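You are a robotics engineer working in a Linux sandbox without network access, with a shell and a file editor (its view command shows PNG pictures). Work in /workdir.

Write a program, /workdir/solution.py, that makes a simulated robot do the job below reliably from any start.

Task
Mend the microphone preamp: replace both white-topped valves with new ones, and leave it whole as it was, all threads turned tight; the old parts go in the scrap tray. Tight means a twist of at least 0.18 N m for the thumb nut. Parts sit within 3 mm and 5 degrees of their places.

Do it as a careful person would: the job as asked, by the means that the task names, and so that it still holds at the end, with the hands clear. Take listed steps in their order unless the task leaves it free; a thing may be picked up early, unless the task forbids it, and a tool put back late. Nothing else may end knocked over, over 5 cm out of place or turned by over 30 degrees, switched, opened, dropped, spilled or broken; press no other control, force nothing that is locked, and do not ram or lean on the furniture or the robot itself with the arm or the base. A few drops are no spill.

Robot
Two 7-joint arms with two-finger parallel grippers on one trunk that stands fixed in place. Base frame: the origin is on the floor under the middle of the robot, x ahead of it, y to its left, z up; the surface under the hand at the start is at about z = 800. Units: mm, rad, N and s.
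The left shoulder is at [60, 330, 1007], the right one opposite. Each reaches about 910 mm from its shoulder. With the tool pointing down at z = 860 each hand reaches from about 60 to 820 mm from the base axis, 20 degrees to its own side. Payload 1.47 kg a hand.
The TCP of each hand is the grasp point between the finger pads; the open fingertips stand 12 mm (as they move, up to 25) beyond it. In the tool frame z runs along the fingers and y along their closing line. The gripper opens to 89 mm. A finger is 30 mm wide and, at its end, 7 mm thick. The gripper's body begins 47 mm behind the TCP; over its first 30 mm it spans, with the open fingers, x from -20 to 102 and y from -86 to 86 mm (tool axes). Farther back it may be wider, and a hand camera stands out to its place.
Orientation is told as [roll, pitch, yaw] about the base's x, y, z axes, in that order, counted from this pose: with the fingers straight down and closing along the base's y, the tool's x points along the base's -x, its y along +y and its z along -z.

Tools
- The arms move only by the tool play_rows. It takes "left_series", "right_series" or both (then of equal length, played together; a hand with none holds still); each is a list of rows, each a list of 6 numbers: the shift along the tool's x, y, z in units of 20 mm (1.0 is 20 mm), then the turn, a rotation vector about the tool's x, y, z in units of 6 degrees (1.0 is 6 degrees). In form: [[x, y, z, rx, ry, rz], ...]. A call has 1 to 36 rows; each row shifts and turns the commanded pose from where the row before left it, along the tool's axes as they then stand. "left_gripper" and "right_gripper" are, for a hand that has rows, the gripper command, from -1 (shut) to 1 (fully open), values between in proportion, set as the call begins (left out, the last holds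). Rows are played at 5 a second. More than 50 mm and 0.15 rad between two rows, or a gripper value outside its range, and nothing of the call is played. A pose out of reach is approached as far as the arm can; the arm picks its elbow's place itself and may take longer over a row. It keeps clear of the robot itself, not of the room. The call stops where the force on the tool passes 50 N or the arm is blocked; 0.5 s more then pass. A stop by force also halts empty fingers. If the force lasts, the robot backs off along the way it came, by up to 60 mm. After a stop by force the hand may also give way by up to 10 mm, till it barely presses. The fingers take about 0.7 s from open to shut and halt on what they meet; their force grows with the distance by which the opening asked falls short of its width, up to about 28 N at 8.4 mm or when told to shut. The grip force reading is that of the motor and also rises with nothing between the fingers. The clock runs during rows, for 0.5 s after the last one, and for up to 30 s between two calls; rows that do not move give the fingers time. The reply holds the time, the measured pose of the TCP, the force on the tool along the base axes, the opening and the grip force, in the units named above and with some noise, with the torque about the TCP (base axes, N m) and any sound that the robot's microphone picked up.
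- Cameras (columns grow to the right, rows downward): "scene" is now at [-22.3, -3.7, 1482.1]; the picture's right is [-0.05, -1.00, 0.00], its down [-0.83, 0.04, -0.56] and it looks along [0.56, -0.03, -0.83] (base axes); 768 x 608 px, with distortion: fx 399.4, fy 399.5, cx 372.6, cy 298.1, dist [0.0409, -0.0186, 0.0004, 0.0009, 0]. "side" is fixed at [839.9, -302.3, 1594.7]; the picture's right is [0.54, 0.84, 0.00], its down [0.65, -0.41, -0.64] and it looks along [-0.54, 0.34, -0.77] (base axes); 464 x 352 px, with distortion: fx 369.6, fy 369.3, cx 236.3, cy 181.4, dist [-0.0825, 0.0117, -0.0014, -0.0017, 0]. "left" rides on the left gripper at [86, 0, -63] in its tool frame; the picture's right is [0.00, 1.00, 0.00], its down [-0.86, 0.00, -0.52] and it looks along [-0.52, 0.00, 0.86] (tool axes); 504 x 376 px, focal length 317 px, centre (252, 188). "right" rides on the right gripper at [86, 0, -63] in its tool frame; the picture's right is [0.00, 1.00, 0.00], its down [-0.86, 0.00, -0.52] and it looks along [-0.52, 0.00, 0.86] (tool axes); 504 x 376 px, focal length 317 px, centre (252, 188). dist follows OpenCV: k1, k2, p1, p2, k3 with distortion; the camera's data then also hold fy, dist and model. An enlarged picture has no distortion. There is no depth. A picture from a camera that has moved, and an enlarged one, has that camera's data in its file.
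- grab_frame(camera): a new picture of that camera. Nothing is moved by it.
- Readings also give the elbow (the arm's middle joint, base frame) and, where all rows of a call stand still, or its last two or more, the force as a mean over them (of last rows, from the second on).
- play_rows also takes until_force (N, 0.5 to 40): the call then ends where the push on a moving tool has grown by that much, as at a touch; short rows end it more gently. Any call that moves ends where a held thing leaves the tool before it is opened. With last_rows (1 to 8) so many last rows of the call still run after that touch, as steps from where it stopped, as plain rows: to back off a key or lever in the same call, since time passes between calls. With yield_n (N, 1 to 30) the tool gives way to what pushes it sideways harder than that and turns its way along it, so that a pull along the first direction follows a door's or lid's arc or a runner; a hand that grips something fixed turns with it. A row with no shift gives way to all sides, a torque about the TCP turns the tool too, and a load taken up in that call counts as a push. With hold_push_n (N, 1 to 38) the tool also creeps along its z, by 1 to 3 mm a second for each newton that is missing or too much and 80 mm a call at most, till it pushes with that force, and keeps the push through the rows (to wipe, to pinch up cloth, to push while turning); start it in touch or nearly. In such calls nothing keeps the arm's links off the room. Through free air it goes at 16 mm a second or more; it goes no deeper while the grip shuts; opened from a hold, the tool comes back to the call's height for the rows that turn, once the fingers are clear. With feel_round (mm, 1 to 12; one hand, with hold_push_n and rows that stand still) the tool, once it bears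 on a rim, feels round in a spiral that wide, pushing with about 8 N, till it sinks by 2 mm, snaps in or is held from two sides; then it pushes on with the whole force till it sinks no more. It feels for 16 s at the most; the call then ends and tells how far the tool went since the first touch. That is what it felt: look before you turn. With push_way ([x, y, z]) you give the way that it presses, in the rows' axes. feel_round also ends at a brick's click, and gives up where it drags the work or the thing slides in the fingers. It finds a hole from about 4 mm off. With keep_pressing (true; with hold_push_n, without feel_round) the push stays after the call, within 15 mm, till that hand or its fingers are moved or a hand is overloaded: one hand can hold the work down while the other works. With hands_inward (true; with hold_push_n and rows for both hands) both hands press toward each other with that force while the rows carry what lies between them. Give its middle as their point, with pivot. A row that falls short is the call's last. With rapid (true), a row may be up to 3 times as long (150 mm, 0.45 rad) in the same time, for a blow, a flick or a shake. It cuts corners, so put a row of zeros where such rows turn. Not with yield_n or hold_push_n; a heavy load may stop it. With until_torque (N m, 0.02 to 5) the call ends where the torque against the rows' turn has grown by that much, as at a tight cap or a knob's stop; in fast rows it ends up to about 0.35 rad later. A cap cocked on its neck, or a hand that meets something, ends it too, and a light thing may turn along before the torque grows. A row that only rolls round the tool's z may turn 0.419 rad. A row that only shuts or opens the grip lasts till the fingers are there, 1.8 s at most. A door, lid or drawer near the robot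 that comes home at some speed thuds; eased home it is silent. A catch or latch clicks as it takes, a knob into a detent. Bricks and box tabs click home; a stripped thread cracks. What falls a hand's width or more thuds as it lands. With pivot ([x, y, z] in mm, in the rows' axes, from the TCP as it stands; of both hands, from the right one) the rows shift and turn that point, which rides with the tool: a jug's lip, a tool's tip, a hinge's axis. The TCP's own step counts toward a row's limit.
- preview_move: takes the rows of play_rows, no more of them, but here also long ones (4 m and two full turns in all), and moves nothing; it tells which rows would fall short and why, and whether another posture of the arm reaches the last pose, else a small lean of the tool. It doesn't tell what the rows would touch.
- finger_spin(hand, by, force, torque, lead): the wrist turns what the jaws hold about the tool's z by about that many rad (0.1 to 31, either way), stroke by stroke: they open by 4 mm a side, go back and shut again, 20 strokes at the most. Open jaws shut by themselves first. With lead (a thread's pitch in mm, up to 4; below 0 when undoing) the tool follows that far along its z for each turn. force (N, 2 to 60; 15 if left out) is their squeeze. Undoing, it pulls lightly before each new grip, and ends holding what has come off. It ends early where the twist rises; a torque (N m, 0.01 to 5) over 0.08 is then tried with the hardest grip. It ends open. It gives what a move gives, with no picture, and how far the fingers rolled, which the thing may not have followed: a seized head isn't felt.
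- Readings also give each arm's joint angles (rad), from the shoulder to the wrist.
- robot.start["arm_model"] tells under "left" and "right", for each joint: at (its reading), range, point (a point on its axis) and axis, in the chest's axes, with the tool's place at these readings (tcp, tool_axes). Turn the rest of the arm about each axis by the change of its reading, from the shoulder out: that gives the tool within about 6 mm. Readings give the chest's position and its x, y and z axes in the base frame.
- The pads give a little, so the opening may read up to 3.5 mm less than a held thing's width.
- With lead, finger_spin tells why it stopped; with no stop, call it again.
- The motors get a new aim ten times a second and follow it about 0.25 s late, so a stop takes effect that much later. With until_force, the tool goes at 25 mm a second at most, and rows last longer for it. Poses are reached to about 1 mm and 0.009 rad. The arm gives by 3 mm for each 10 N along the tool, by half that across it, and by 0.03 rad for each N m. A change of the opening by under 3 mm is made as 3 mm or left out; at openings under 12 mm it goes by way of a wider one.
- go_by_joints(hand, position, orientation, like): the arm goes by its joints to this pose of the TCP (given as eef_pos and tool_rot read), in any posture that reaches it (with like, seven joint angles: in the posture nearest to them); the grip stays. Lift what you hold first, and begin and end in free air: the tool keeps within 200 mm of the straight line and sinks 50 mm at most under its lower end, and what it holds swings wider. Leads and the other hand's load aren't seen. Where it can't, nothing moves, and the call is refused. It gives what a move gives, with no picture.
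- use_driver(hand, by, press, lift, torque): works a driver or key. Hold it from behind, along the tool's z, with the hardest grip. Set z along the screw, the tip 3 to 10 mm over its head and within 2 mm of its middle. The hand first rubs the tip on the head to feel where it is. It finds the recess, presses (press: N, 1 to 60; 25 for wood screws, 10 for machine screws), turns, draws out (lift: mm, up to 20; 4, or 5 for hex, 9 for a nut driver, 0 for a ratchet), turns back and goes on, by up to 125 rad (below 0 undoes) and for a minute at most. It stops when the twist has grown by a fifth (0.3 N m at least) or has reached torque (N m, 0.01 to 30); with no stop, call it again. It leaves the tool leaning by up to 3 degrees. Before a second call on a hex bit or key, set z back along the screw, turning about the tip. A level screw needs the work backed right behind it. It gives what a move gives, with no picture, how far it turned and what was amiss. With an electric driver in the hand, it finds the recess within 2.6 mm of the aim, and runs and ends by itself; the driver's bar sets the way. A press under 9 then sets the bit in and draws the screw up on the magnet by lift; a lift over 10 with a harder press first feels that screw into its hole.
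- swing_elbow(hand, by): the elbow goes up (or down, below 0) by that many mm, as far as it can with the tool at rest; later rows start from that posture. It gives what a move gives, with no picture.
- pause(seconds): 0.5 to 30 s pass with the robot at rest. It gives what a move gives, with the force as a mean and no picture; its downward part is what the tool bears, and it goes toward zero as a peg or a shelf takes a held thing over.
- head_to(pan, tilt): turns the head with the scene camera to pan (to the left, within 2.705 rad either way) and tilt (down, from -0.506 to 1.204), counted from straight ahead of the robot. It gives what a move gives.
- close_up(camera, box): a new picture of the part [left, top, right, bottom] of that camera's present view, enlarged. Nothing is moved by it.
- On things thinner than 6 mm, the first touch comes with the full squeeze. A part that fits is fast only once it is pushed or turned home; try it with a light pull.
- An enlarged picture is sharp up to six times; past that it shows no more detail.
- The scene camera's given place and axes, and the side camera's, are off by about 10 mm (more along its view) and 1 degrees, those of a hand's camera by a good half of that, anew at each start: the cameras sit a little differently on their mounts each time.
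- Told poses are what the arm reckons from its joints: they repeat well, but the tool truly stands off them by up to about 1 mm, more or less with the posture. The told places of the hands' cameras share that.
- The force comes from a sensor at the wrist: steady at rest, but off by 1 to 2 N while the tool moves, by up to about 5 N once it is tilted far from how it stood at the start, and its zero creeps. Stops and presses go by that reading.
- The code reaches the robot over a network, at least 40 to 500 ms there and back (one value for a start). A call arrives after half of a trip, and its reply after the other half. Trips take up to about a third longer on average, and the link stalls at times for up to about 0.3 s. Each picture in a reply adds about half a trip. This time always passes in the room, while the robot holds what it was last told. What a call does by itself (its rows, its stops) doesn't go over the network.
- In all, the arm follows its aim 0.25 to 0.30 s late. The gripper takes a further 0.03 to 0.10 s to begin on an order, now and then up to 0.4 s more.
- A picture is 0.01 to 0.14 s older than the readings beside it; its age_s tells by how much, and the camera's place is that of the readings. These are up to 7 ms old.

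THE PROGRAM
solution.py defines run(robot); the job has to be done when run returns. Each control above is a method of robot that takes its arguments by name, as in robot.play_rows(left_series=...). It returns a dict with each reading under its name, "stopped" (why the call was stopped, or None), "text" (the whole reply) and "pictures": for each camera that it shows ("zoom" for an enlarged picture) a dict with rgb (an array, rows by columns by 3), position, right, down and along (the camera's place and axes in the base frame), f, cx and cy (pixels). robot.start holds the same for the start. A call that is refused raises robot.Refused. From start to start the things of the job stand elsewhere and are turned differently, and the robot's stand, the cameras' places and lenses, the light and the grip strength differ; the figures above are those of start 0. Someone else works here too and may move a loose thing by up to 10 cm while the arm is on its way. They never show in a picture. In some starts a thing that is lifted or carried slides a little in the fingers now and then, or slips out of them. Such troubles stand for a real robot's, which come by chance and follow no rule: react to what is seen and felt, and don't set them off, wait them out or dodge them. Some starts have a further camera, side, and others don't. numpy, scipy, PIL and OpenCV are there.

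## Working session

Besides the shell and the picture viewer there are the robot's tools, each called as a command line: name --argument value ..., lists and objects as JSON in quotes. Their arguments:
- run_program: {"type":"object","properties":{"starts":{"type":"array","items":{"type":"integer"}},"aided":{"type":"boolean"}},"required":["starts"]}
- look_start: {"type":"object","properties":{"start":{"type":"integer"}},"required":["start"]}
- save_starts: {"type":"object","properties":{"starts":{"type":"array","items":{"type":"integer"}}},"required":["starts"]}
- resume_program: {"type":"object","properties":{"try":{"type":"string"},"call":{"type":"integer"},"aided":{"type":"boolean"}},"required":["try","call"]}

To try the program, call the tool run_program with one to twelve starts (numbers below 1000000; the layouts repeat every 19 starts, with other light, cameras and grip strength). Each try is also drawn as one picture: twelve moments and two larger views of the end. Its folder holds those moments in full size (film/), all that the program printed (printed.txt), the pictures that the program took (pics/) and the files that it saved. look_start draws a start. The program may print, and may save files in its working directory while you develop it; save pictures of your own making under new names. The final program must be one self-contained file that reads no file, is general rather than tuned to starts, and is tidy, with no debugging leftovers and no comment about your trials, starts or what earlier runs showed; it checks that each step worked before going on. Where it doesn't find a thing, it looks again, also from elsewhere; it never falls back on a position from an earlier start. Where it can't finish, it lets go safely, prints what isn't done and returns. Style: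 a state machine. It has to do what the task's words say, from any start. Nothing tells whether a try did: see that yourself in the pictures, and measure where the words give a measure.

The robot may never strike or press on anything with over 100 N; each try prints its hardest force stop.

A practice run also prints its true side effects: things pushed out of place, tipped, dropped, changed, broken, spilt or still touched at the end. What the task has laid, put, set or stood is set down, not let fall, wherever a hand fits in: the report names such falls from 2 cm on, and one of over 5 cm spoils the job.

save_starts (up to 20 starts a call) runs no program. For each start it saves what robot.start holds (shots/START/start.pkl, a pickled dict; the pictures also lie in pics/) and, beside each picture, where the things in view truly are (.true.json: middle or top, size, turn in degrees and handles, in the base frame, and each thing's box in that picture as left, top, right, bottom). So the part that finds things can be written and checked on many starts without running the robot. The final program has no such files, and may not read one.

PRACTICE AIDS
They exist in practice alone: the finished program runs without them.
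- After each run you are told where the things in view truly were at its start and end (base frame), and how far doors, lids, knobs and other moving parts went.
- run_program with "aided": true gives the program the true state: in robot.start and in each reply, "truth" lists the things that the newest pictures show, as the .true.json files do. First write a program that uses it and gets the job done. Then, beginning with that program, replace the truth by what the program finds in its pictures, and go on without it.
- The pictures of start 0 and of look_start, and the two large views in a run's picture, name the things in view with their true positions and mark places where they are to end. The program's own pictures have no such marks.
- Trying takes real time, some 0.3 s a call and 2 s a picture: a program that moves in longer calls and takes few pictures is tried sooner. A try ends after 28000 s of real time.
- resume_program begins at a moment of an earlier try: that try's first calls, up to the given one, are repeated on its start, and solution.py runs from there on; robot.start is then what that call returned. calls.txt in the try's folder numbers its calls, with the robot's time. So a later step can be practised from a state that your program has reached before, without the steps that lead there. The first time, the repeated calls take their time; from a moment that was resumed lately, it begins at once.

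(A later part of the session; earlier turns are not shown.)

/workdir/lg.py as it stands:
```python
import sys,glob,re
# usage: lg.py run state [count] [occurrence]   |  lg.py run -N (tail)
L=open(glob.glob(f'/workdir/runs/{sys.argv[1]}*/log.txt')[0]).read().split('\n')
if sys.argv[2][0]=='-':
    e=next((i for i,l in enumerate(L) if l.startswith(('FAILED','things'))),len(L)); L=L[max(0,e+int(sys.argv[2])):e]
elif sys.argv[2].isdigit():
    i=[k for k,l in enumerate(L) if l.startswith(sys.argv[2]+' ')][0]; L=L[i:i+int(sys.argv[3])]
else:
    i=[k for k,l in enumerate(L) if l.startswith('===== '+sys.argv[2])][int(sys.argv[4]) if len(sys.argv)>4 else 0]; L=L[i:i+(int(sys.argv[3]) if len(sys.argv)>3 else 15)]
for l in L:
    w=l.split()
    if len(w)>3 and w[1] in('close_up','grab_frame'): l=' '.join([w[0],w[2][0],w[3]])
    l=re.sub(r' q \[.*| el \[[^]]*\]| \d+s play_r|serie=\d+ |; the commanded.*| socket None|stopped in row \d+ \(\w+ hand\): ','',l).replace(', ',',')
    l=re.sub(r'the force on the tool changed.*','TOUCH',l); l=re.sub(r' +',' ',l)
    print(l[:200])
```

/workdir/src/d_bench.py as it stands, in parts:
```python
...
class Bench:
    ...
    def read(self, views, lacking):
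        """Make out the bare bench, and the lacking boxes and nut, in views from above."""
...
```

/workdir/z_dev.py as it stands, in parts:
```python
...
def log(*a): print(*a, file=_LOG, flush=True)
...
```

run_program --starts '[154,155,156,157,158,159,160,161,162,163]' --aided true

```text
start 154: the program ran to its end; ended at 1195 s after 428 calls; force stops 0; side effects: none; picture: runs/057_start154/film.png
truly, at the start (base frame, mm): microphone preamp middle [536.0, -29.0, 869.0], turned 177.0 degrees; valve guard middle [538.0, -4.0, 889.0], turned 177.0 degrees; silver-topped valve middle [393.0, 47.0, 811.0], turned 135.0 degrees; silver-topped valve middle [332.0, 44.0, 811.0], turned -172.0 degrees; thumb nut middle [538.0, -4.0, 934.0], turned 177.0 degrees; scrap tray top [415.0, 114.0, 803.0], turned -2.0 degrees; scrap tray middle [415.0, 114.0, 815.0], turned -2.0 degrees; soldering iron middle [402.0, -252.0, 841.0], turned -90.0 degrees; soldering iron cord middle [347.0, -220.0, 809.0]; soldering iron rest middle [400.0, -250.0, 825.0], turned -90.0 degrees; circuit board middle [560.0, -170.0, 850.0], turned 180.0 degrees; valve holder middle [550.0, 120.0, 808.0], turned 180.0 degrees; circuit board holder middle [560.0, -170.0, 823.0], turned 180.0 degrees
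truly, at the end (base frame, mm): microphone preamp middle [536.0, -29.0, 869.0], turned 177.0 degrees; valve guard middle [538.0, -3.0, 889.0], turned 177.0 degrees; silver-topped valve middle [607.0, -7.0, 884.0], turned 163.0 degrees; silver-topped valve middle [511.0, -3.0, 884.0], turned -153.0 degrees; silver-topped valve middle [469.0, -1.0, 884.0], turned 177.0 degrees; thumb nut middle [538.0, -4.0, 934.0], turned 2.0 degrees; white-topped valve middle [441.0, 117.0, 814.0], turned -32.0 degrees; white-topped valve middle [384.0, 121.0, 814.0], turned 12.0 degrees; scrap tray top [415.0, 114.0, 803.0], turned -2.0 degrees; soldering iron middle [402.0, -252.0, 841.0], turned -90.0 degrees; soldering iron cord middle [347.0, -220.0, 809.0]; tip temperature knob middle [402.0, -401.0, 846.0], turned to 0.0 degrees (shut 0.0, open 270.0); soldering iron rest middle [400.0, -250.0, 825.0], turned -90.0 degrees; soldering station power switch middle [470.0, -399.0, 841.0], turned to -0.0 degrees (shut 0.0, open 48.0); soldering station middle [430.0, -480.0, 857.0], turned 180.0 degrees; circuit board middle [560.0, -170.0, 850.0], turned 180.0 degrees
truly, parts that move: lead tester test button slides from 0 (shut) to 3 (open) mm: -0 at the start, -0 to -0 on the way, -0 at the end; tip temperature knob turns from 0 (shut) to 270 (open) degrees: 0 at the start, 0 to 0 on the way, 0 at the end; soldering station power switch turns from 0 (shut) to 48 (open) degrees: -0 at the start, -0 to -0 on the way, -0 at the end
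The preamp is mended.

start 155: the program ran to its end; ended at 1184 s after 463 calls; force stops 0; side effects: none; picture: runs/057_start155/film.png
truly, at the start (base frame, mm): microphone preamp middle [490.0, -66.0, 869.0], turned -174.0 degrees; valve guard middle [488.0, -42.0, 889.0], turned -174.0 degrees; silver-topped valve middle [331.0, -32.0, 811.0], turned 83.0 degrees; silver-topped valve middle [514.0, -39.0, 884.0], turned -174.0 degrees; silver-topped valve middle [282.0, -88.0, 811.0], turned 51.0 degrees; silver-topped valve middle [419.0, -50.0, 884.0], turned -174.0 degrees; thumb nut middle [488.0, -42.0, 934.0], turned -174.0 degrees; white-topped valve middle [556.0, -34.0, 884.0], turned -174.0 degrees; white-topped valve middle [461.0, -45.0, 884.0], turned -174.0 degrees; scrap tray top [355.0, 70.0, 803.0], turned 180.0 degrees; soldering iron middle [352.0, -302.0, 841.0], turned -90.0 degrees; soldering iron cord middle [297.0, -270.0, 809.0]; soldering iron rest middle [350.0, -300.0, 825.0], turned -90.0 degrees; circuit board middle [510.0, -220.0, 850.0], turned 180.0 degrees; circuit board holder middle [510.0, -220.0, 823.0], turned 180.0 degrees; tip temperature knob middle [352.0, -451.0, 846.0], turned to 0.0 degrees (shut 0.0, open 270.0)
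truly, at the end (base frame, mm): microphone preamp middle [490.0, -66.0, 869.0], turned -174.0 degrees; valve guard middle [488.0, -43.0, 889.0], turned -174.0 degrees; silver-topped valve middle [461.0, -45.0, 884.0], turned -146.0 degrees; silver-topped valve middle [514.0, -39.0, 884.0], turned -174.0 degrees; silver-topped valve middle [556.0, -34.0, 884.0], turned 145.0 degrees; silver-topped valve middle [419.0, -50.0, 884.0], turned -174.0 degrees; thumb nut middle [488.0, -42.0, 934.0], turned 16.0 degrees; white-topped valve middle [334.0, 74.0, 814.0], turned -178.0 degrees; white-topped valve middle [383.0, 72.0, 814.0], turned 150.0 degrees; scrap tray top [355.0, 69.0, 803.0], turned -180.0 degrees; soldering iron middle [352.0, -302.0, 841.0], turned -90.0 degrees; soldering iron cord middle [297.0, -270.0, 809.0]; soldering iron rest middle [350.0, -300.0, 825.0], turned -90.0 degrees; tip temperature knob middle [352.0, -451.0, 846.0], turned to 0.0 degrees (shut 0.0, open 270.0); soldering station power switch middle [420.0, -449.0, 841.0], turned to -0.0 degrees (shut 0.0, open 48.0); soldering station middle [380.0, -530.0, 857.0], turned 180.0 degrees
truly, parts that move: tip temperature knob turns from 0 (shut) to 270 (open) degrees: 0 at the start, 0 to 0 on the way, 0 at the end; lead tester test button slides from 0 (shut) to 3 (open) mm: -0 at the start, -0 to -0 on the way, -0 at the end; soldering station power switch turns from 0 (shut) to 48 (open) degrees: -0 at the start, -0 to -0 on the way, -0 at the end
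fetch_valve: the valve was not between the fingers
The preamp is mended.

start 156: the program ran to its end; ended at 1190 s after 415 calls; force stops 0; side effects: none; picture: runs/057_start156/film.png
truly, at the start (base frame, mm): microphone preamp middle [409.0, -58.0, 869.0], turned 179.0 degrees; valve guard middle [409.0, -34.0, 889.0], turned 179.0 degrees; silver-topped valve middle [595.0, 47.0, 811.0], turned -132.0 degrees; silver-topped valve middle [436.0, -34.0, 884.0], turned 179.0 degrees; silver-topped valve middle [555.0, -57.0, 811.0], turned -146.0 degrees; silver-topped valve middle [340.0, -32.0, 884.0], turned 179.0 degrees; thumb nut middle [409.0, -34.0, 934.0], turned 179.0 degrees; white-topped valve middle [478.0, -35.0, 884.0], turned 179.0 degrees; white-topped valve middle [382.0, -33.0, 884.0], turned 179.0 degrees; scrap tray top [355.0, 70.0, 803.0], turned 180.0 degrees; soldering iron middle [352.0, -302.0, 841.0], turned -90.0 degrees; scrap tray middle [355.0, 70.0, 815.0], turned 180.0 degrees; circuit board middle [510.0, -220.0, 850.0], turned 180.0 degrees; soldering iron cord middle [297.0, -270.0, 809.0]; soldering iron rest middle [350.0, -300.0, 825.0], turned -90.0 degrees; valve holder middle [529.0, 102.0, 808.0], turned 171.0 degrees
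truly, at the end (base frame, mm): microphone preamp middle [409.0, -58.0, 869.0], turned 179.0 degrees; valve guard middle [409.0, -33.0, 889.0], turned 179.0 degrees; silver-topped valve middle [382.0, -33.0, 884.0], turned 179.0 degrees; silver-topped valve middle [478.0, -35.0, 884.0], turned -167.0 degrees; silver-topped valve middle [340.0, -32.0, 884.0], turned 179.0 degrees; thumb nut middle [409.0, -33.0, 934.0], turned -46.0 degrees; white-topped valve middle [329.0, 68.0, 814.0], turned -45.0 degrees; white-topped valve middle [380.0, 69.0, 814.0], turned -1.0 degrees; scrap tray top [355.0, 70.0, 803.0], turned 180.0 degrees; soldering iron middle [352.0, -302.0, 841.0], turned -90.0 degrees; soldering iron cord middle [297.0, -270.0, 809.0]; soldering iron rest middle [350.0, -300.0, 825.0], turned -90.0 degrees; tip temperature knob middle [352.0, -451.0, 846.0], turned to 0.0 degrees (shut 0.0, open 270.0); soldering station power switch middle [420.0, -449.0, 841.0], turned to -0.0 degrees (shut 0.0, open 48.0); soldering station middle [380.0, -530.0, 857.0], turned 180.0 degrees; circuit board middle [510.0, -220.0, 850.0], turned 180.0 degrees
truly, parts that move: tip temperature knob turns from 0 (shut) to 270 (open) degrees: 0 at the start, 0 to 0 on the way, 0 at the end; soldering station power switch turns from 0 (shut) to 48 (open) degrees: -0 at the start, -0 to -0 on the way, -0 at the end; lead tester test button slides from 0 (shut) to 3 (open) mm: -0 at the start, -0 to -0 on the way, -0 at the end
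The preamp is mended.

start 157: the program ran to its end; ended at 1093 s after 395 calls; force stops 0; side effects: none; picture: runs/057_start157/film.png
truly, at the start (base frame, mm): microphone preamp middle [373.0, 36.0, 869.0], turned 178.0 degrees; valve guard middle [374.0, 61.0, 889.0], turned 178.0 degrees; silver-topped valve middle [432.0, 214.0, 811.0], turned -36.0 degrees; silver-topped valve middle [542.0, 150.0, 811.0], turned -111.0 degrees; silver-topped valve middle [305.0, 64.0, 884.0], turned 178.0 degrees; thumb nut middle [374.0, 61.0, 934.0], turned 178.0 degrees; scrap tray top [305.0, 170.0, 803.0], turned 180.0 degrees; circuit board middle [460.0, -120.0, 850.0], turned 180.0 degrees; soldering iron middle [302.0, -202.0, 841.0], turned -90.0 degrees; circuit board holder middle [460.0, -120.0, 823.0], turned 180.0 degrees; soldering iron rest middle [300.0, -200.0, 825.0], turned -90.0 degrees; solder wire reel middle [490.0, -218.0, 831.0], turned -90.0 degrees; scrap tray middle [305.0, 170.0, 815.0], turned 180.0 degrees; soldering iron cord middle [247.0, -170.0, 809.0]; solder reel stand middle [515.0, -218.0, 833.0], turned -90.0 degrees; soldering station power switch middle [370.0, -349.0, 841.0], turned to -0.0 degrees (shut 0.0, open 48.0)
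truly, at the end (base frame, mm): microphone preamp middle [373.0, 36.0, 869.0], turned 178.0 degrees; valve guard middle [374.0, 62.0, 889.0], turned 178.0 degrees; silver-topped valve middle [347.0, 62.0, 884.0], turned -172.0 degrees; silver-topped valve middle [443.0, 58.0, 884.0], turned 177.0 degrees; silver-topped valve middle [305.0, 64.0, 884.0], turned 178.0 degrees; thumb nut middle [374.0, 61.0, 934.0], turned -27.0 degrees; white-topped valve middle [289.0, 164.0, 813.0], turned 124.0 degrees; white-topped valve middle [327.0, 164.0, 814.0], turned -55.0 degrees; scrap tray top [305.0, 170.0, 803.0], turned 180.0 degrees; soldering iron middle [302.0, -202.0, 841.0], turned -90.0 degrees; soldering iron cord middle [247.0, -170.0, 809.0]; soldering iron rest middle [300.0, -200.0, 825.0], turned -90.0 degrees; tip temperature knob middle [302.0, -351.0, 846.0], turned to 0.0 degrees (shut 0.0, open 270.0); soldering station power switch middle [370.0, -349.0, 841.0], turned to -0.0 degrees (shut 0.0, open 48.0); soldering station middle [330.0, -430.0, 857.0], turned 180.0 degrees; circuit board middle [460.0, -120.0, 850.0], turned 180.0 degrees
truly, parts that move: soldering station power switch turns from 0 (shut) to 48 (open) degrees: -0 at the start, -0 to -0 on the way, -0 at the end; lead tester test button slides from 0 (shut) to 3 (open) mm: -0 at the start, -0 to -0 on the way, -0 at the end; tip temperature knob turns from 0 (shut) to 270 (open) degrees: 0 at the start, 0 to 0 on the way, 0 at the end
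The preamp is mended.

start 158: the program ran to its end; ended at 1035 s after 388 calls; force stops 0; side effects: none; picture: runs/057_start158/film.png
truly, at the start (base frame, mm): microphone preamp middle [415.0, -169.0, 869.0], turned 180.0 degrees; valve guard middle [415.0, -144.0, 889.0], turned 180.0 degrees; silver-topped valve middle [460.0, 28.0, 811.0], turned 40.0 degrees; silver-topped valve middle [442.0, -144.0, 884.0], turned 180.0 degrees; silver-topped valve middle [686.0, -158.0, 810.0], turned -18.0 degrees; silver-topped valve middle [346.0, -144.0, 884.0], turned 180.0 degrees; thumb nut middle [415.0, -144.0, 934.0], turned 180.0 degrees; white-topped valve middle [484.0, -144.0, 884.0], turned 180.0 degrees; white-topped valve middle [388.0, -144.0, 884.0], turned 180.0 degrees; scrap tray top [355.0, -30.0, 803.0], turned 180.0 degrees; scrap tray middle [355.0, -30.0, 815.0], turned 180.0 degrees; soldering iron middle [352.0, -402.0, 841.0], turned -90.0 degrees; circuit board middle [510.0, -320.0, 850.0], turned 180.0 degrees; soldering iron cord middle [297.0, -370.0, 809.0]; soldering iron rest middle [350.0, -400.0, 825.0], turned -90.0 degrees; circuit board holder middle [510.0, -320.0, 823.0], turned 180.0 degrees
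truly, at the end (base frame, mm): microphone preamp middle [415.0, -169.0, 869.0], turned 180.0 degrees; valve guard middle [415.0, -144.0, 889.0], turned 180.0 degrees; silver-topped valve middle [388.0, -144.0, 884.0], turned 178.0 degrees; silver-topped valve middle [484.0, -144.0, 884.0], turned 141.0 degrees; silver-topped valve middle [346.0, -144.0, 884.0], turned 180.0 degrees; thumb nut middle [415.0, -144.0, 934.0], turned -54.0 degrees; white-topped valve middle [371.0, -38.0, 814.0], turned -30.0 degrees; white-topped valve middle [327.0, -35.0, 814.0], turned -29.0 degrees; scrap tray top [355.0, -30.0, 803.0], turned -180.0 degrees; soldering iron middle [352.0, -402.0, 841.0], turned -90.0 degrees; soldering iron cord middle [297.0, -370.0, 809.0]; soldering iron rest middle [350.0, -400.0, 825.0], turned -90.0 degrees; tip temperature knob middle [352.0, -551.0, 846.0], turned to 0.0 degrees (shut 0.0, open 270.0); circuit board middle [510.0, -320.0, 850.0], turned 180.0 degrees; soldering station power switch middle [420.0, -549.0, 841.0], turned to -0.0 degrees (shut 0.0, open 48.0); circuit board holder middle [510.0, -320.0, 823.0], turned 180.0 degrees
truly, parts that move: lead tester test button slides from 0 (shut) to 3 (open) mm: -0 at the start, -0 to -0 on the way, -0 at the end; tip temperature knob turns from 0 (shut) to 270 (open) degrees: 0 at the start, 0 to 0 on the way, 0 at the end; soldering station power switch turns from 0 (shut) to 48 (open) degrees: -0 at the start, -0 to -0 on the way, -0 at the end
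The preamp is mended.

start 159: the program ran to its end; ended at 1246 s after 460 calls; force stops 0; side effects: none; picture: runs/057_start159/film.png
truly, at the start (base frame, mm): microphone preamp middle [515.0, -119.0, 869.0], turned 180.0 degrees; valve guard middle [515.0, -94.0, 889.0], turned 180.0 degrees; silver-topped valve middle [665.0, -92.0, 811.0], turned -100.0 degrees; silver-topped valve middle [689.0, 60.0, 811.0], turned 28.0 degrees; silver-topped valve middle [446.0, -94.0, 884.0], turned 180.0 degrees; thumb nut middle [515.0, -94.0, 934.0], turned 180.0 degrees; white-topped valve middle [488.0, -94.0, 884.0], turned 180.0 degrees; scrap tray top [455.0, 20.0, 803.0], turned 180.0 degrees; soldering iron middle [452.0, -352.0, 841.0], turned -90.0 degrees; soldering iron cord middle [397.0, -320.0, 809.0]; soldering iron rest middle [450.0, -350.0, 825.0], turned -90.0 degrees; scrap tray middle [455.0, 20.0, 815.0], turned 180.0 degrees; circuit board middle [610.0, -270.0, 850.0], turned 180.0 degrees; circuit board holder middle [610.0, -270.0, 823.0], turned 180.0 degrees
truly, at the end (base frame, mm): microphone preamp middle [515.0, -118.0, 869.0], turned 180.0 degrees; valve guard middle [515.0, -94.0, 889.0], turned 179.0 degrees; silver-topped valve middle [584.0, -94.0, 884.0], turned 168.0 degrees; silver-topped valve middle [488.0, -94.0, 884.0], turned -174.0 degrees; thumb nut middle [515.0, -94.0, 934.0], turned 168.0 degrees; white-topped valve middle [482.0, 13.0, 814.0], turned -165.0 degrees; white-topped valve middle [426.0, 13.0, 814.0], turned -15.0 degrees; scrap tray top [455.0, 20.0, 803.0], turned -180.0 degrees; soldering iron cord middle [397.0, -320.0, 809.0]; soldering iron middle [452.0, -352.0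, 841.0], turned -90.0 degrees; soldering iron rest middle [450.0, -350.0, 825.0], turned -90.0 degrees; tip temperature knob middle [452.0, -501.0, 846.0], turned to 0.0 degrees (shut 0.0, open 270.0); soldering station power switch middle [520.0, -499.0, 841.0], turned to -0.0 degrees (shut 0.0, open 48.0); soldering station middle [480.0, -580.0, 857.0], turned 180.0 degrees
truly, parts that move: lead tester test button slides from 0 (shut) to 3 (open) mm: -0 at the start, -0 to -0 on the way, -0 at the end; tip temperature knob turns from 0 (shut) to 270 (open) degrees: 0 at the start, 0 to 0 on the way, 0 at the end; soldering station power switch turns from 0 (shut) to 48 (open) degrees: -0 at the start, -0 to -0 on the way, -0 at the end
fit_guard: the guard slipped from the fingers
The preamp is mended.

start 160: the program ran to its end; ended at 1388 s after 564 calls; force stops 0; side effects: none; picture: runs/057_start160/film.png
truly, at the start (base frame, mm): microphone preamp middle [445.0, -62.0, 869.0], turned 177.0 degrees; valve guard middle [446.0, -38.0, 889.0], turned 177.0 degrees; silver-topped valve middle [560.0, 118.0, 811.0], turned -23.0 degrees; silver-topped valve middle [648.0, 90.0, 811.0], turned -51.0 degrees; silver-topped valve middle [377.0, -35.0, 884.0], turned 177.0 degrees; thumb nut middle [446.0, -38.0, 934.0], turned 177.0 degrees; white-topped valve middle [419.0, -36.0, 884.0], turned 177.0 degrees; scrap tray top [405.0, 70.0, 803.0], turned 180.0 degrees; soldering iron middle [402.0, -302.0, 841.0], turned -90.0 degrees; soldering iron cord middle [347.0, -270.0, 809.0]; circuit board middle [560.0, -220.0, 850.0], turned -180.0 degrees; scrap tray middle [405.0, 70.0, 815.0], turned 180.0 degrees; soldering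 iron rest middle [400.0, -300.0, 825.0], turned -90.0 degrees; circuit board holder middle [560.0, -220.0, 823.0], turned -180.0 degrees; valve holder middle [550.0, 70.0, 808.0], turned -180.0 degrees; solder wire reel middle [590.0, -318.0, 831.0], turned -90.0 degrees
truly, at the end (base frame, mm): microphone preamp middle [445.0, -62.0, 869.0], turned 177.0 degrees; valve guard middle [446.0, -38.0, 889.0], turned 178.0 degrees; silver-topped valve middle [515.0, -41.0, 884.0], turned 163.0 degrees; silver-topped valve middle [419.0, -36.0, 884.0], turned 163.0 degrees; thumb nut middle [446.0, -38.0, 934.0], turned 85.0 degrees; white-topped valve middle [425.0, 62.0, 814.0], turned 150.0 degrees; white-topped valve middle [378.0, 65.0, 814.0], turned 151.0 degrees; scrap tray top [405.0, 70.0, 803.0], turned -180.0 degrees; soldering iron middle [402.0, -302.0, 841.0], turned -90.0 degrees; soldering iron cord middle [347.0, -270.0, 809.0]; soldering iron rest middle [400.0, -300.0, 825.0], turned -90.0 degrees; tip temperature knob middle [402.0, -451.0, 846.0], turned to 0.0 degrees (shut 0.0, open 270.0); soldering station power switch middle [470.0, -449.0, 841.0], turned to -0.0 degrees (shut 0.0, open 48.0); soldering station middle [430.0, -530.0, 857.0], turned -180.0 degrees; circuit board middle [560.0, -220.0, 850.0], turned -180.0 degrees; circuit board holder middle [560.0, -220.0, 823.0], turned -180.0 degrees
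truly, parts that move: lead tester test button slides from 0 (shut) to 3 (open) mm: -0 at the start, -0 to -0 on the way, -0 at the end; tip temperature knob turns from 0 (shut) to 270 (open) degrees: 0 at the start, 0 to 0 on the way, 0 at the end; soldering station power switch turns from 0 (shut) to 48 (open) degrees: -0 at the start, -0 to -0 on the way, -0 at the end
screw_on: the nut slipped from the fingers
fetch_nut: the nut is not where it was
The preamp is mended.

start 161: the program ran to its end; ended at 1036 s after 412 calls; force stops 0; side effects: none; picture: runs/057_start161/film.png
truly, at the start (base frame, mm): microphone preamp middle [515.0, -69.0, 869.0], turned 180.0 degrees; valve guard middle [515.0, -44.0, 889.0], turned 180.0 degrees; silver-topped valve middle [682.0, 31.0, 810.0], turned -105.0 degrees; silver-topped valve middle [744.0, 12.0, 811.0], turned -130.0 degrees; thumb nut middle [515.0, -44.0, 934.0], turned 180.0 degrees; scrap tray top [455.0, 70.0, 803.0], turned 180.0 degrees; scrap tray middle [455.0, 70.0, 815.0], turned 180.0 degrees; soldering iron middle [452.0, -302.0, 841.0], turned -90.0 degrees; soldering iron cord middle [397.0, -270.0, 809.0]; valve holder middle [633.0, 73.0, 808.0], turned -170.0 degrees; soldering iron rest middle [450.0, -300.0, 825.0], turned -90.0 degrees; circuit board middle [610.0, -220.0, 850.0], turned 180.0 degrees
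truly, at the end (base frame, mm): microphone preamp middle [515.0, -69.0, 869.0], turned 180.0 degrees; valve guard middle [515.0, -44.0, 889.0], turned 180.0 degrees; silver-topped valve middle [488.0, -44.0, 884.0], turned 134.0 degrees; silver-topped valve middle [584.0, -44.0, 884.0], turned 160.0 degrees; silver-topped valve middle [446.0, -44.0, 884.0], turned 180.0 degrees; thumb nut middle [515.0, -44.0, 934.0], turned 14.0 degrees; white-topped valve middle [479.0, 65.0, 814.0], turned -180.0 degrees; white-topped valve middle [429.0, 64.0, 814.0], turned -15.0 degrees; scrap tray top [455.0, 70.0, 803.0], turned -180.0 degrees; soldering iron cord middle [397.0, -270.0, 809.0]; soldering iron middle [452.0, -302.0, 841.0], turned -90.0 degrees; soldering iron rest middle [450.0, -300.0, 825.0], turned -90.0 degrees; tip temperature knob middle [452.0, -451.0, 846.0], turned to 0.0 degrees (shut 0.0, open 270.0); soldering station power switch middle [520.0, -449.0, 841.0], turned to -0.0 degrees (shut 0.0, open 48.0); soldering station middle [480.0, -530.0, 857.0], turned 180.0 degrees
truly, parts that move: lead tester test button slides from 0 (shut) to 3 (open) mm: -0 at the start, -0 to -0 on the way, -0 at the end; tip temperature knob turns from 0 (shut) to 270 (open) degrees: 0 at the start, 0 to 0 on the way, 0 at the end; soldering station power switch turns from 0 (shut) to 48 (open) degrees: -0 at the start, -0 to -0 on the way, -0 at the end
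The preamp is mended.

start 162: the program ran to its end; ended at 1257 s after 495 calls; force stops 0; side effects: none; picture: runs/057_start162/film.png
truly, at the start (base frame, mm): microphone preamp middle [497.0, -117.0, 869.0], turned -177.0 degrees; valve guard middle [496.0, -93.0, 889.0], turned -177.0 degrees; silver-topped valve middle [305.0, -82.0, 811.0], turned 73.0 degrees; silver-topped valve middle [523.0, -92.0, 884.0], turned -177.0 degrees; silver-topped valve middle [458.0, 75.0, 811.0], turned 156.0 degrees; silver-topped valve middle [427.0, -96.0, 884.0], turned -177.0 degrees; thumb nut middle [496.0, -93.0, 934.0], turned -177.0 degrees; white-topped valve middle [469.0, -94.0, 884.0], turned -177.0 degrees; scrap tray top [355.0, 20.0, 803.0], turned 180.0 degrees; scrap tray middle [355.0, 20.0, 815.0], turned 180.0 degrees; valve holder middle [500.0, 20.0, 808.0], turned 180.0 degrees; soldering iron middle [352.0, -352.0, 841.0], turned -90.0 degrees; circuit board middle [510.0, -270.0, 850.0], turned 180.0 degrees; soldering iron cord middle [297.0, -320.0, 809.0]; soldering iron rest middle [350.0, -350.0, 825.0], turned -90.0 degrees; circuit board holder middle [510.0, -270.0, 823.0], turned 180.0 degrees
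truly, at the end (base frame, mm): microphone preamp middle [497.0, -117.0, 869.0], turned -177.0 degrees; valve guard middle [496.0, -92.0, 889.0], turned -178.0 degrees; silver-topped valve middle [469.0, -94.0, 884.0], turned -178.0 degrees; silver-topped valve middle [565.0, -89.0, 884.0], turned 167.0 degrees; thumb nut middle [496.0, -93.0, 934.0], turned 18.0 degrees; white-topped valve middle [331.0, 19.0, 814.0], turned 1.0 degrees; white-topped valve middle [395.0, 23.0, 814.0], turned 166.0 degrees; scrap tray top [355.0, 19.0, 803.0], turned -180.0 degrees; soldering iron middle [352.0, -352.0, 841.0], turned -90.0 degrees; soldering iron cord middle [297.0, -320.0, 809.0]; soldering iron rest middle [350.0, -350.0, 825.0], turned -90.0 degrees; tip temperature knob middle [352.0, -501.0, 846.0], turned to 0.0 degrees (shut 0.0, open 270.0); soldering station power switch middle [420.0, -499.0, 841.0], turned to -0.0 degrees (shut 0.0, open 48.0); soldering station middle [380.0, -580.0, 857.0], turned 180.0 degrees; circuit board middle [510.0, -270.0, 850.0], turned 180.0 degrees; circuit board holder middle [510.0, -270.0, 823.0], turned 180.0 degrees
truly, parts that move: lead tester test button slides from 0 (shut) to 3 (open) mm: -0 at the start, -0 to -0 on the way, -0 at the end; tip temperature knob turns from 0 (shut) to 270 (open) degrees: 0 at the start, 0 to 0 on the way, 0 at the end; soldering station power switch turns from 0 (shut) to 48 (open) degrees: -0 at the start, -0 to -0 on the way, -0 at the end
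fit_guard: the guard does not go down over the stud
The preamp is mended.

start 163: the program ran to its end; ended at 1234 s after 408 calls; force stops 0; side effects: none; picture: runs/057_start163/film.png
truly, at the start (base frame, mm): microphone preamp middle [532.0, -10.0, 869.0], turned 180.0 degrees; valve guard middle [532.0, 14.0, 889.0], turned 180.0 degrees; silver-topped valve middle [701.0, 174.0, 811.0], turned 117.0 degrees; silver-topped valve middle [703.0, 95.0, 811.0], turned -99.0 degrees; thumb nut middle [532.0, 14.0, 934.0], turned 180.0 degrees; white-topped valve middle [601.0, 14.0, 884.0], turned 180.0 degrees; scrap tray top [451.0, 131.0, 803.0], turned -14.0 degrees; soldering iron middle [452.0, -252.0, 841.0], turned -90.0 degrees; scrap tray middle [451.0, 131.0, 815.0], turned -14.0 degrees; soldering iron cord middle [397.0, -220.0, 809.0]; soldering iron rest middle [450.0, -250.0, 825.0], turned -90.0 degrees; circuit board middle [610.0, -170.0, 850.0], turned -180.0 degrees
truly, at the end (base frame, mm): microphone preamp middle [532.0, -10.0, 869.0], turned 180.0 degrees; valve guard middle [532.0, 15.0, 889.0], turned 179.0 degrees; silver-topped valve middle [505.0, 15.0, 884.0], turned 179.0 degrees; silver-topped valve middle [601.0, 14.0, 884.0], turned 180.0 degrees; silver-topped valve middle [463.0, 15.0, 884.0], turned 180.0 degrees; thumb nut middle [532.0, 15.0, 934.0], turned 15.0 degrees; white-topped valve middle [474.0, 118.0, 814.0], turned -179.0 degrees; white-topped valve middle [427.0, 135.0, 814.0], turned 150.0 degrees; scrap tray top [451.0, 131.0, 803.0], turned -14.0 degrees; soldering iron cord middle [397.0, -220.0, 809.0]; soldering iron middle [452.0, -252.0, 841.0], turned -90.0 degrees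; soldering iron rest middle [450.0, -250.0, 825.0], turned -90.0 degrees; tip temperature knob middle [452.0, -401.0, 846.0], turned to 0.0 degrees (shut 0.0, open 270.0); soldering station power switch middle [520.0, -399.0, 841.0], turned to -0.0 degrees (shut 0.0, open 48.0); soldering station middle [480.0, -480.0, 857.0], turned -180.0 degrees; scrap tray middle [451.0, 131.0, 815.0], turned -14.0 degrees
truly, parts that move: lead tester test button slides from 0 (shut) to 3 (open) mm: -0 at the start, -0 to -0 on the way, -0 at the end; tip temperature knob turns from 0 (shut) to 270 (open) degrees: 0 at the start, 0 to 0 on the way, 0 at the end; soldering station power switch turns from 0 (shut) to 48 (open) degrees: -0 at the start, -0 to -0 on the way, -0 at the end
The preamp is mended.
```

```bash
cd /workdir; python lg.py 057_start162 fit_guard 62 | cut -c1-110; echo; python lg.py 057_start159 fit_guard 14 | cut -c1-120; grep -n "=====\|TROUBLE" runs/057_start159/log.txt | tail -12 | tr '\n' ' '
```

```text
===== fit_guard call 398 ssss
399 r [670.8,-47.9,1033.8] w 50.8 F [-0.4,-0.2,-2.0] 
400 r [546.5,-80.7,1033.0] w 50.8 F [0.0,-0.4,-1.9] 
401 r [496.2,-93.3,1024.1] w 50.8 F [-0.4,-0.4,-1.6] 
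402 r [496.2,-93.2,995.9] w 50.8 F [-0.1,-0.4,-1.7] 
403 r force=4.0 [496.5,-92.9,958.6] w 50.8 F [-0.2,-0.4,-1.7] 
404 r [496.1,-97.1,949.6] w 50.8 F [-0.1,-0.5,-2.0] 
405 r [497.4,-96.6,951.0] w 50.8 F [-0.4,-0.8,-1.9] 
406 r force=2.5 [497.2,-97.4,940.4] w 50.8 F [-0.4,-0.2,0.0] TOUCH
407 r force=2.5 [497.2,-97.4,940.4] w 50.8 F [0.0,-0.5,0.0] TOUCH
408 r [497.2,-97.0,942.6] w 50.8 F [-0.2,-0.4,-1.9] 
409 r [495.8,-92.0,942.4] w 50.8 F [-0.2,-0.4,-2.7] 
410 r [496.9,-92.0,943.0] w 50.8 F [-0.1,-0.4,-1.7] 
411 r force=2.5 [496.3,-91.4,936.8] w 50.8 F [-0.7,-0.4,-1.5] 
412 r n=5 n=1 [496.3,-92.1,932.5] w 50.8 F [0.3,-0.4,3.9] 
413 r n=2 n=1 [496.3,-92.1,932.5] w 50.8 F [-0.5,-0.3,0.0] 
TROUBLE the guard does not go down over the stud
===== recover call 413 ssss
414 r [495.6,-92.2,961.5] w 50.8 F [-0.6,-0.4,-1.6] 
===== stow_guard call 414 ssss
415 r [546.4,-79.0,1037.5] w 50.8 F [-0.3,0.0,-1.8] 
416 r [671.5,-48.8,1036.6] w 50.8 F [-0.2,-0.3,-1.5] 
417 r [670.4,-48.4,896.2] w 50.8 F [-0.2,-0.5,-1.8] 
418 r [670.6,-48.6,896.6] w 50.8 F [-0.4,-0.4,-1.8] 
419 r force=2.5 [671.0,-48.9,880.6] w 50.8 F [-0.5,-0.3,-1.3] TOUCH
420 r force=2.5 [670.6,-48.9,880.4] w 50.8 F [-0.8,-0.4,-0.2] TOUCH
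421 r gripp=0.48 [670.7,-48.9,880.4] w 65.5 F [-0.3,-0.2,0.0] 
422 r [670.5,-49.0,920.0] w 65.5 F [-0.1,-0.3,-0.1] 
===== fetch_guard call 422 ssss
423 r gripp=0.57 [671.5,-48.5,985.2] w 69.6 F [-0.5,-0.3,-0.2] 
424 r #36
425 r #37
426 r gripp=0.48 [670.5,-48.5,905.4] w 65.5 F [-0.4,-0.5,-0.1] 
427 r [670.5,-48.5,905.5] w 65.5 F [-0.3,-0.4,0.0] 
428 r [671.0,-48.0,905.3] w 65.5 F [-0.3,-0.5,0.0] 
429 r force=4.0 [670.7,-48.4,873.4] w 65.5 F [-0.6,-0.3,0.1] 
430 r gripp=-1.0 [670.9,-48.8,873.7] w 51.1 F [-0.2,-0.3,-0.2] 
431 r force=10.0 [671.2,-48.7,903.2] w 51.1 F [-0.3,-0.4,-2.0] 
===== fit_guard call 431 ssss
432 r [671.2,-48.4,1033.4] w 51.1 F [-0.4,-0.6,-1.6] 
433 r [547.4,-79.5,1034.2] w 51.1 F [-0.3,-0.5,-2.1] 
434 r [497.4,-92.8,1024.3] w 51.1 F [-0.4,-0.4,-1.9] 
435 r [497.1,-92.6,996.1] w 51.1 F [-0.4,-0.4,-2.1] 
436 r force=4.0 [497.1,-92.4,959.1] w 51.1 F [-0.2,-0.1,-1.9] 
437 r [497.1,-96.8,949.9] w 51.1 F [-0.5,-0.1,-1.8] 
438 r [497.3,-96.8,950.2] w 51.1 F [-0.5,-0.4,-1.8] 
439 r force=2.5 [497.3,-97.3,940.2] w 51.1 F [-0.4,-0.3,0.3] TOUCH
440 r force=2.5 [496.4,-97.3,940.1] w 51.1 F [-0.2,-0.3,0.4] TOUCH
441 r [496.5,-97.2,942.5] w 51.1 F [-0.4,-0.4,-2.0] 
442 r [496.6,-92.2,942.4] w 51.1 F [-0.3,-0.7,-1.8] 
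443 r [496.6,-91.9,942.6] w 51.1 F [-0.4,-0.7,-2.0] 
444 r force=2.5 [496.4,-91.5,936.3] w 51.1 F [-0.6,-0.3,-1.9] 
445 r n=5 n=1 [496.8,-92.1,925.6] w 51.1 F [-0.9,-0.9,3.3] 
446 r n=2 n=1 [495.7,-92.0,925.8] w 51.1 F [0.8,-0.9,1.4] 
447 r gripp=0.48 [495.0,-93.3,924.9] w 66.5 F [-0.1,-0.5,-0.2] 
448 r [495.6,-93.3,969.3] w 66.5 F [-0.5,-0.5,-0.4] 
449 r gripp=1.0 [354.1,-224.2,1042.8] w 88.5 F [-0.4,-0.1,-0.1] 
450 r gripp=1.0 [240.3,-330.4,1101.5] w 88.5 F [-0.3,-0.4,-0.4] 
451 1020s go_by_ r [240.4,-330.2,1101.4] w 88.5 F [0.0,-0.5,-0.2] 
452 l gripp=1.0 [349.3,244.6,1082.8] w 88.5 F [-1.0,0.4,0.6] 
453 l gripp=1.0 [437.6,12.7,1058.1] w 88.5 F [-1.1,0.7,0.4] 
454 l gripp=1.0 [467.5,-64.1,1048.7] w 88.5 F [-1.2,0.5,0.4] 

===== fit_guard call 350 ssss
351 r [735.6,-91.3,950.9] w 0.0 F [0.1,-0.5,0.5] the held thing left the tool
TROUBLE the guard slipped from the fingers
===== recover call 351 ssss
352 r gripp=-0.24 [735.8,-91.6,950.9] w 34.0 F [0.3,0.0,0.1] 
353 r [717.5,-99.5,996.5] w 34.0 F [0.3,-0.5,0.0] 
===== inspect call 353 ssss
354 r gripp=1.0 [558.1,-175.9,1030.6] w 88.3 F [-0.1,-0.1,0.1] 
355 888s swing_ r by=-40.88 [558.5,-175.8,1031.0] w 88.3 F [-0.2,0.0,0.1] 
356 r gripp=1.0 [320.0,-292.3,1082.7] w 88.3 F [0.0,0.0,0.0] 
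357 r gripp=1.0 [240.5,-330.4,1099.4] w 88.3 F [0.1,0.0,0.1] 
358 894s go_by_ r [240.7,-330.5,1099.4] w 88.3 F [-0.3,-0.2,-0.1] 
359 l gripp=1.0 [353.5,244.8,1080.4] w 88.8 F [0.3,-0.2,0.2] 
360 l gripp=1.0 [451.4,12.2,1054.4] w 88.8 F [-0.2,0.1,0.3] 
373:===== fit_guard call 350 ssss 375:TROUBLE the guard slipped from the fingers 376:===== recover call 351 ssss 379:===== inspect call 353 ssss 389:===== survey call 362 ssss 407:===== fetch_guard call 379 ssss 408:===== check_guard call 379 ssss 414:===== fetch_guard call 384 ssss 430:===== fit_guard call 399 ssss 458:===== fetch_nut call 426 ssss 468:===== screw_on call 435 ssss 490:===== finish call 456 ssss 
```

```bash
cd /workdir; cat > t_slip.py <<'EOF'
import glob, re, numpy as np
n = 0
for f in sorted(glob.glob('runs/0[1-9]*/log.txt')):
    L = open(f).read().split('\n')
    if not L[0].startswith('===== locate'): continue
    n += 1; state = None; closes = {}; way = {}
    for l in L:
        if l.startswith('====='): state = l.split()[1]; continue
        m = re.search(r' (\d+)s \S+ ([lr]) .*?\[([-\d.]+), ([-\d.]+), ([-\d.]+)\] w ([\d.]+)', l)
        if not m: continue
        p = np.array(m.groups()[2:5], float); h = m[2]; t = int(m[1])
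        if h in way: way[h] = (way[h][0] + np.linalg.norm(p - way[h][1]), p)
        if 'gripp=-1.0' in l: closes[h] = (t, p, state); way[h] = (0, p)
        if 'left the tool' in l and h in closes:
            t0, p0, s0 = closes[h]
            print(f[5:-8], s0, '>', state, 'dt', t - t0, 'shift', np.rint(p - p0), 'path', round(way[h][0]), 'at', np.rint(p))
print(n, 'runs')
EOF
python t_slip.py; cat runs/0[3-5]*/printed.txt | grep slipped | sort | uniq -c
```

```text
015_start26 unscrew > unscrew dt 1 shift [ 0. -1. 15.] path 15 at [516. -94. 983.]
024_start69 fetch_guard > fit_guard dt 10 shift [-284.   26.  159.] path 420 at [ 442.    2. 1034.]
028_start91 fetch_guard > fit_guard dt 5 shift [-51. -20. 142.] path 154 at [ 668.   69. 1016.]
028_start94 fetch_nut > screw_on dt 4 shift [  1.   0. 129.] path 129 at [368. -94. 958.]
039_start113 fetch_nut > fetch_nut dt 1 shift [ 0.  0. 18.] path 18 at [368. -95. 846.]
039_start117 fetch_nut > fetch_nut dt 1 shift [ 1. -0. 17.] path 17 at [609.  50. 846.]
039_start120 hand_over > recover dt 135 shift [-195. -238.  -81.] path 1145 at [ 324. -304.  876.]
044_start125 fetch_nut > stow_nut dt 5 shift [63. 11. 11.] path 85 at [594.  25. 977.]
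044_start125 fetch_nut > fetch_nut dt 3 shift [-0. -1. 21.] path 21 at [746.  50. 851.]
046_start133 fetch_guard > fetch_guard dt 3 shift [ 0.  0. 30.] path 30 at [584.  54. 904.]
057_start159 fetch_guard > fit_guard dt 4 shift [-70.  -2.  77.] path 114 at [736. -91. 951.]
057_start160 fetch_nut > screw_on dt 4 shift [-22.  -6. 140.] path 142 at [618.  11. 968.]
83 runs
      2 fetch_guard: the guard slipped from the fingers
      3 fetch_nut: the nut slipped from the fingers
      1 fit_guard: the guard slipped from the fingers
      1 inject: the nut slipped from the fingers
      3 inject: the upright valve slipped from the fingers
      1 lay_aside: the valve slipped from the fingers
      9 screw_on: the nut slipped from the fingers
      1 stow_guard: the guard slipped from the fingers
      5 stow_nut: the nut slipped from the fingers
```

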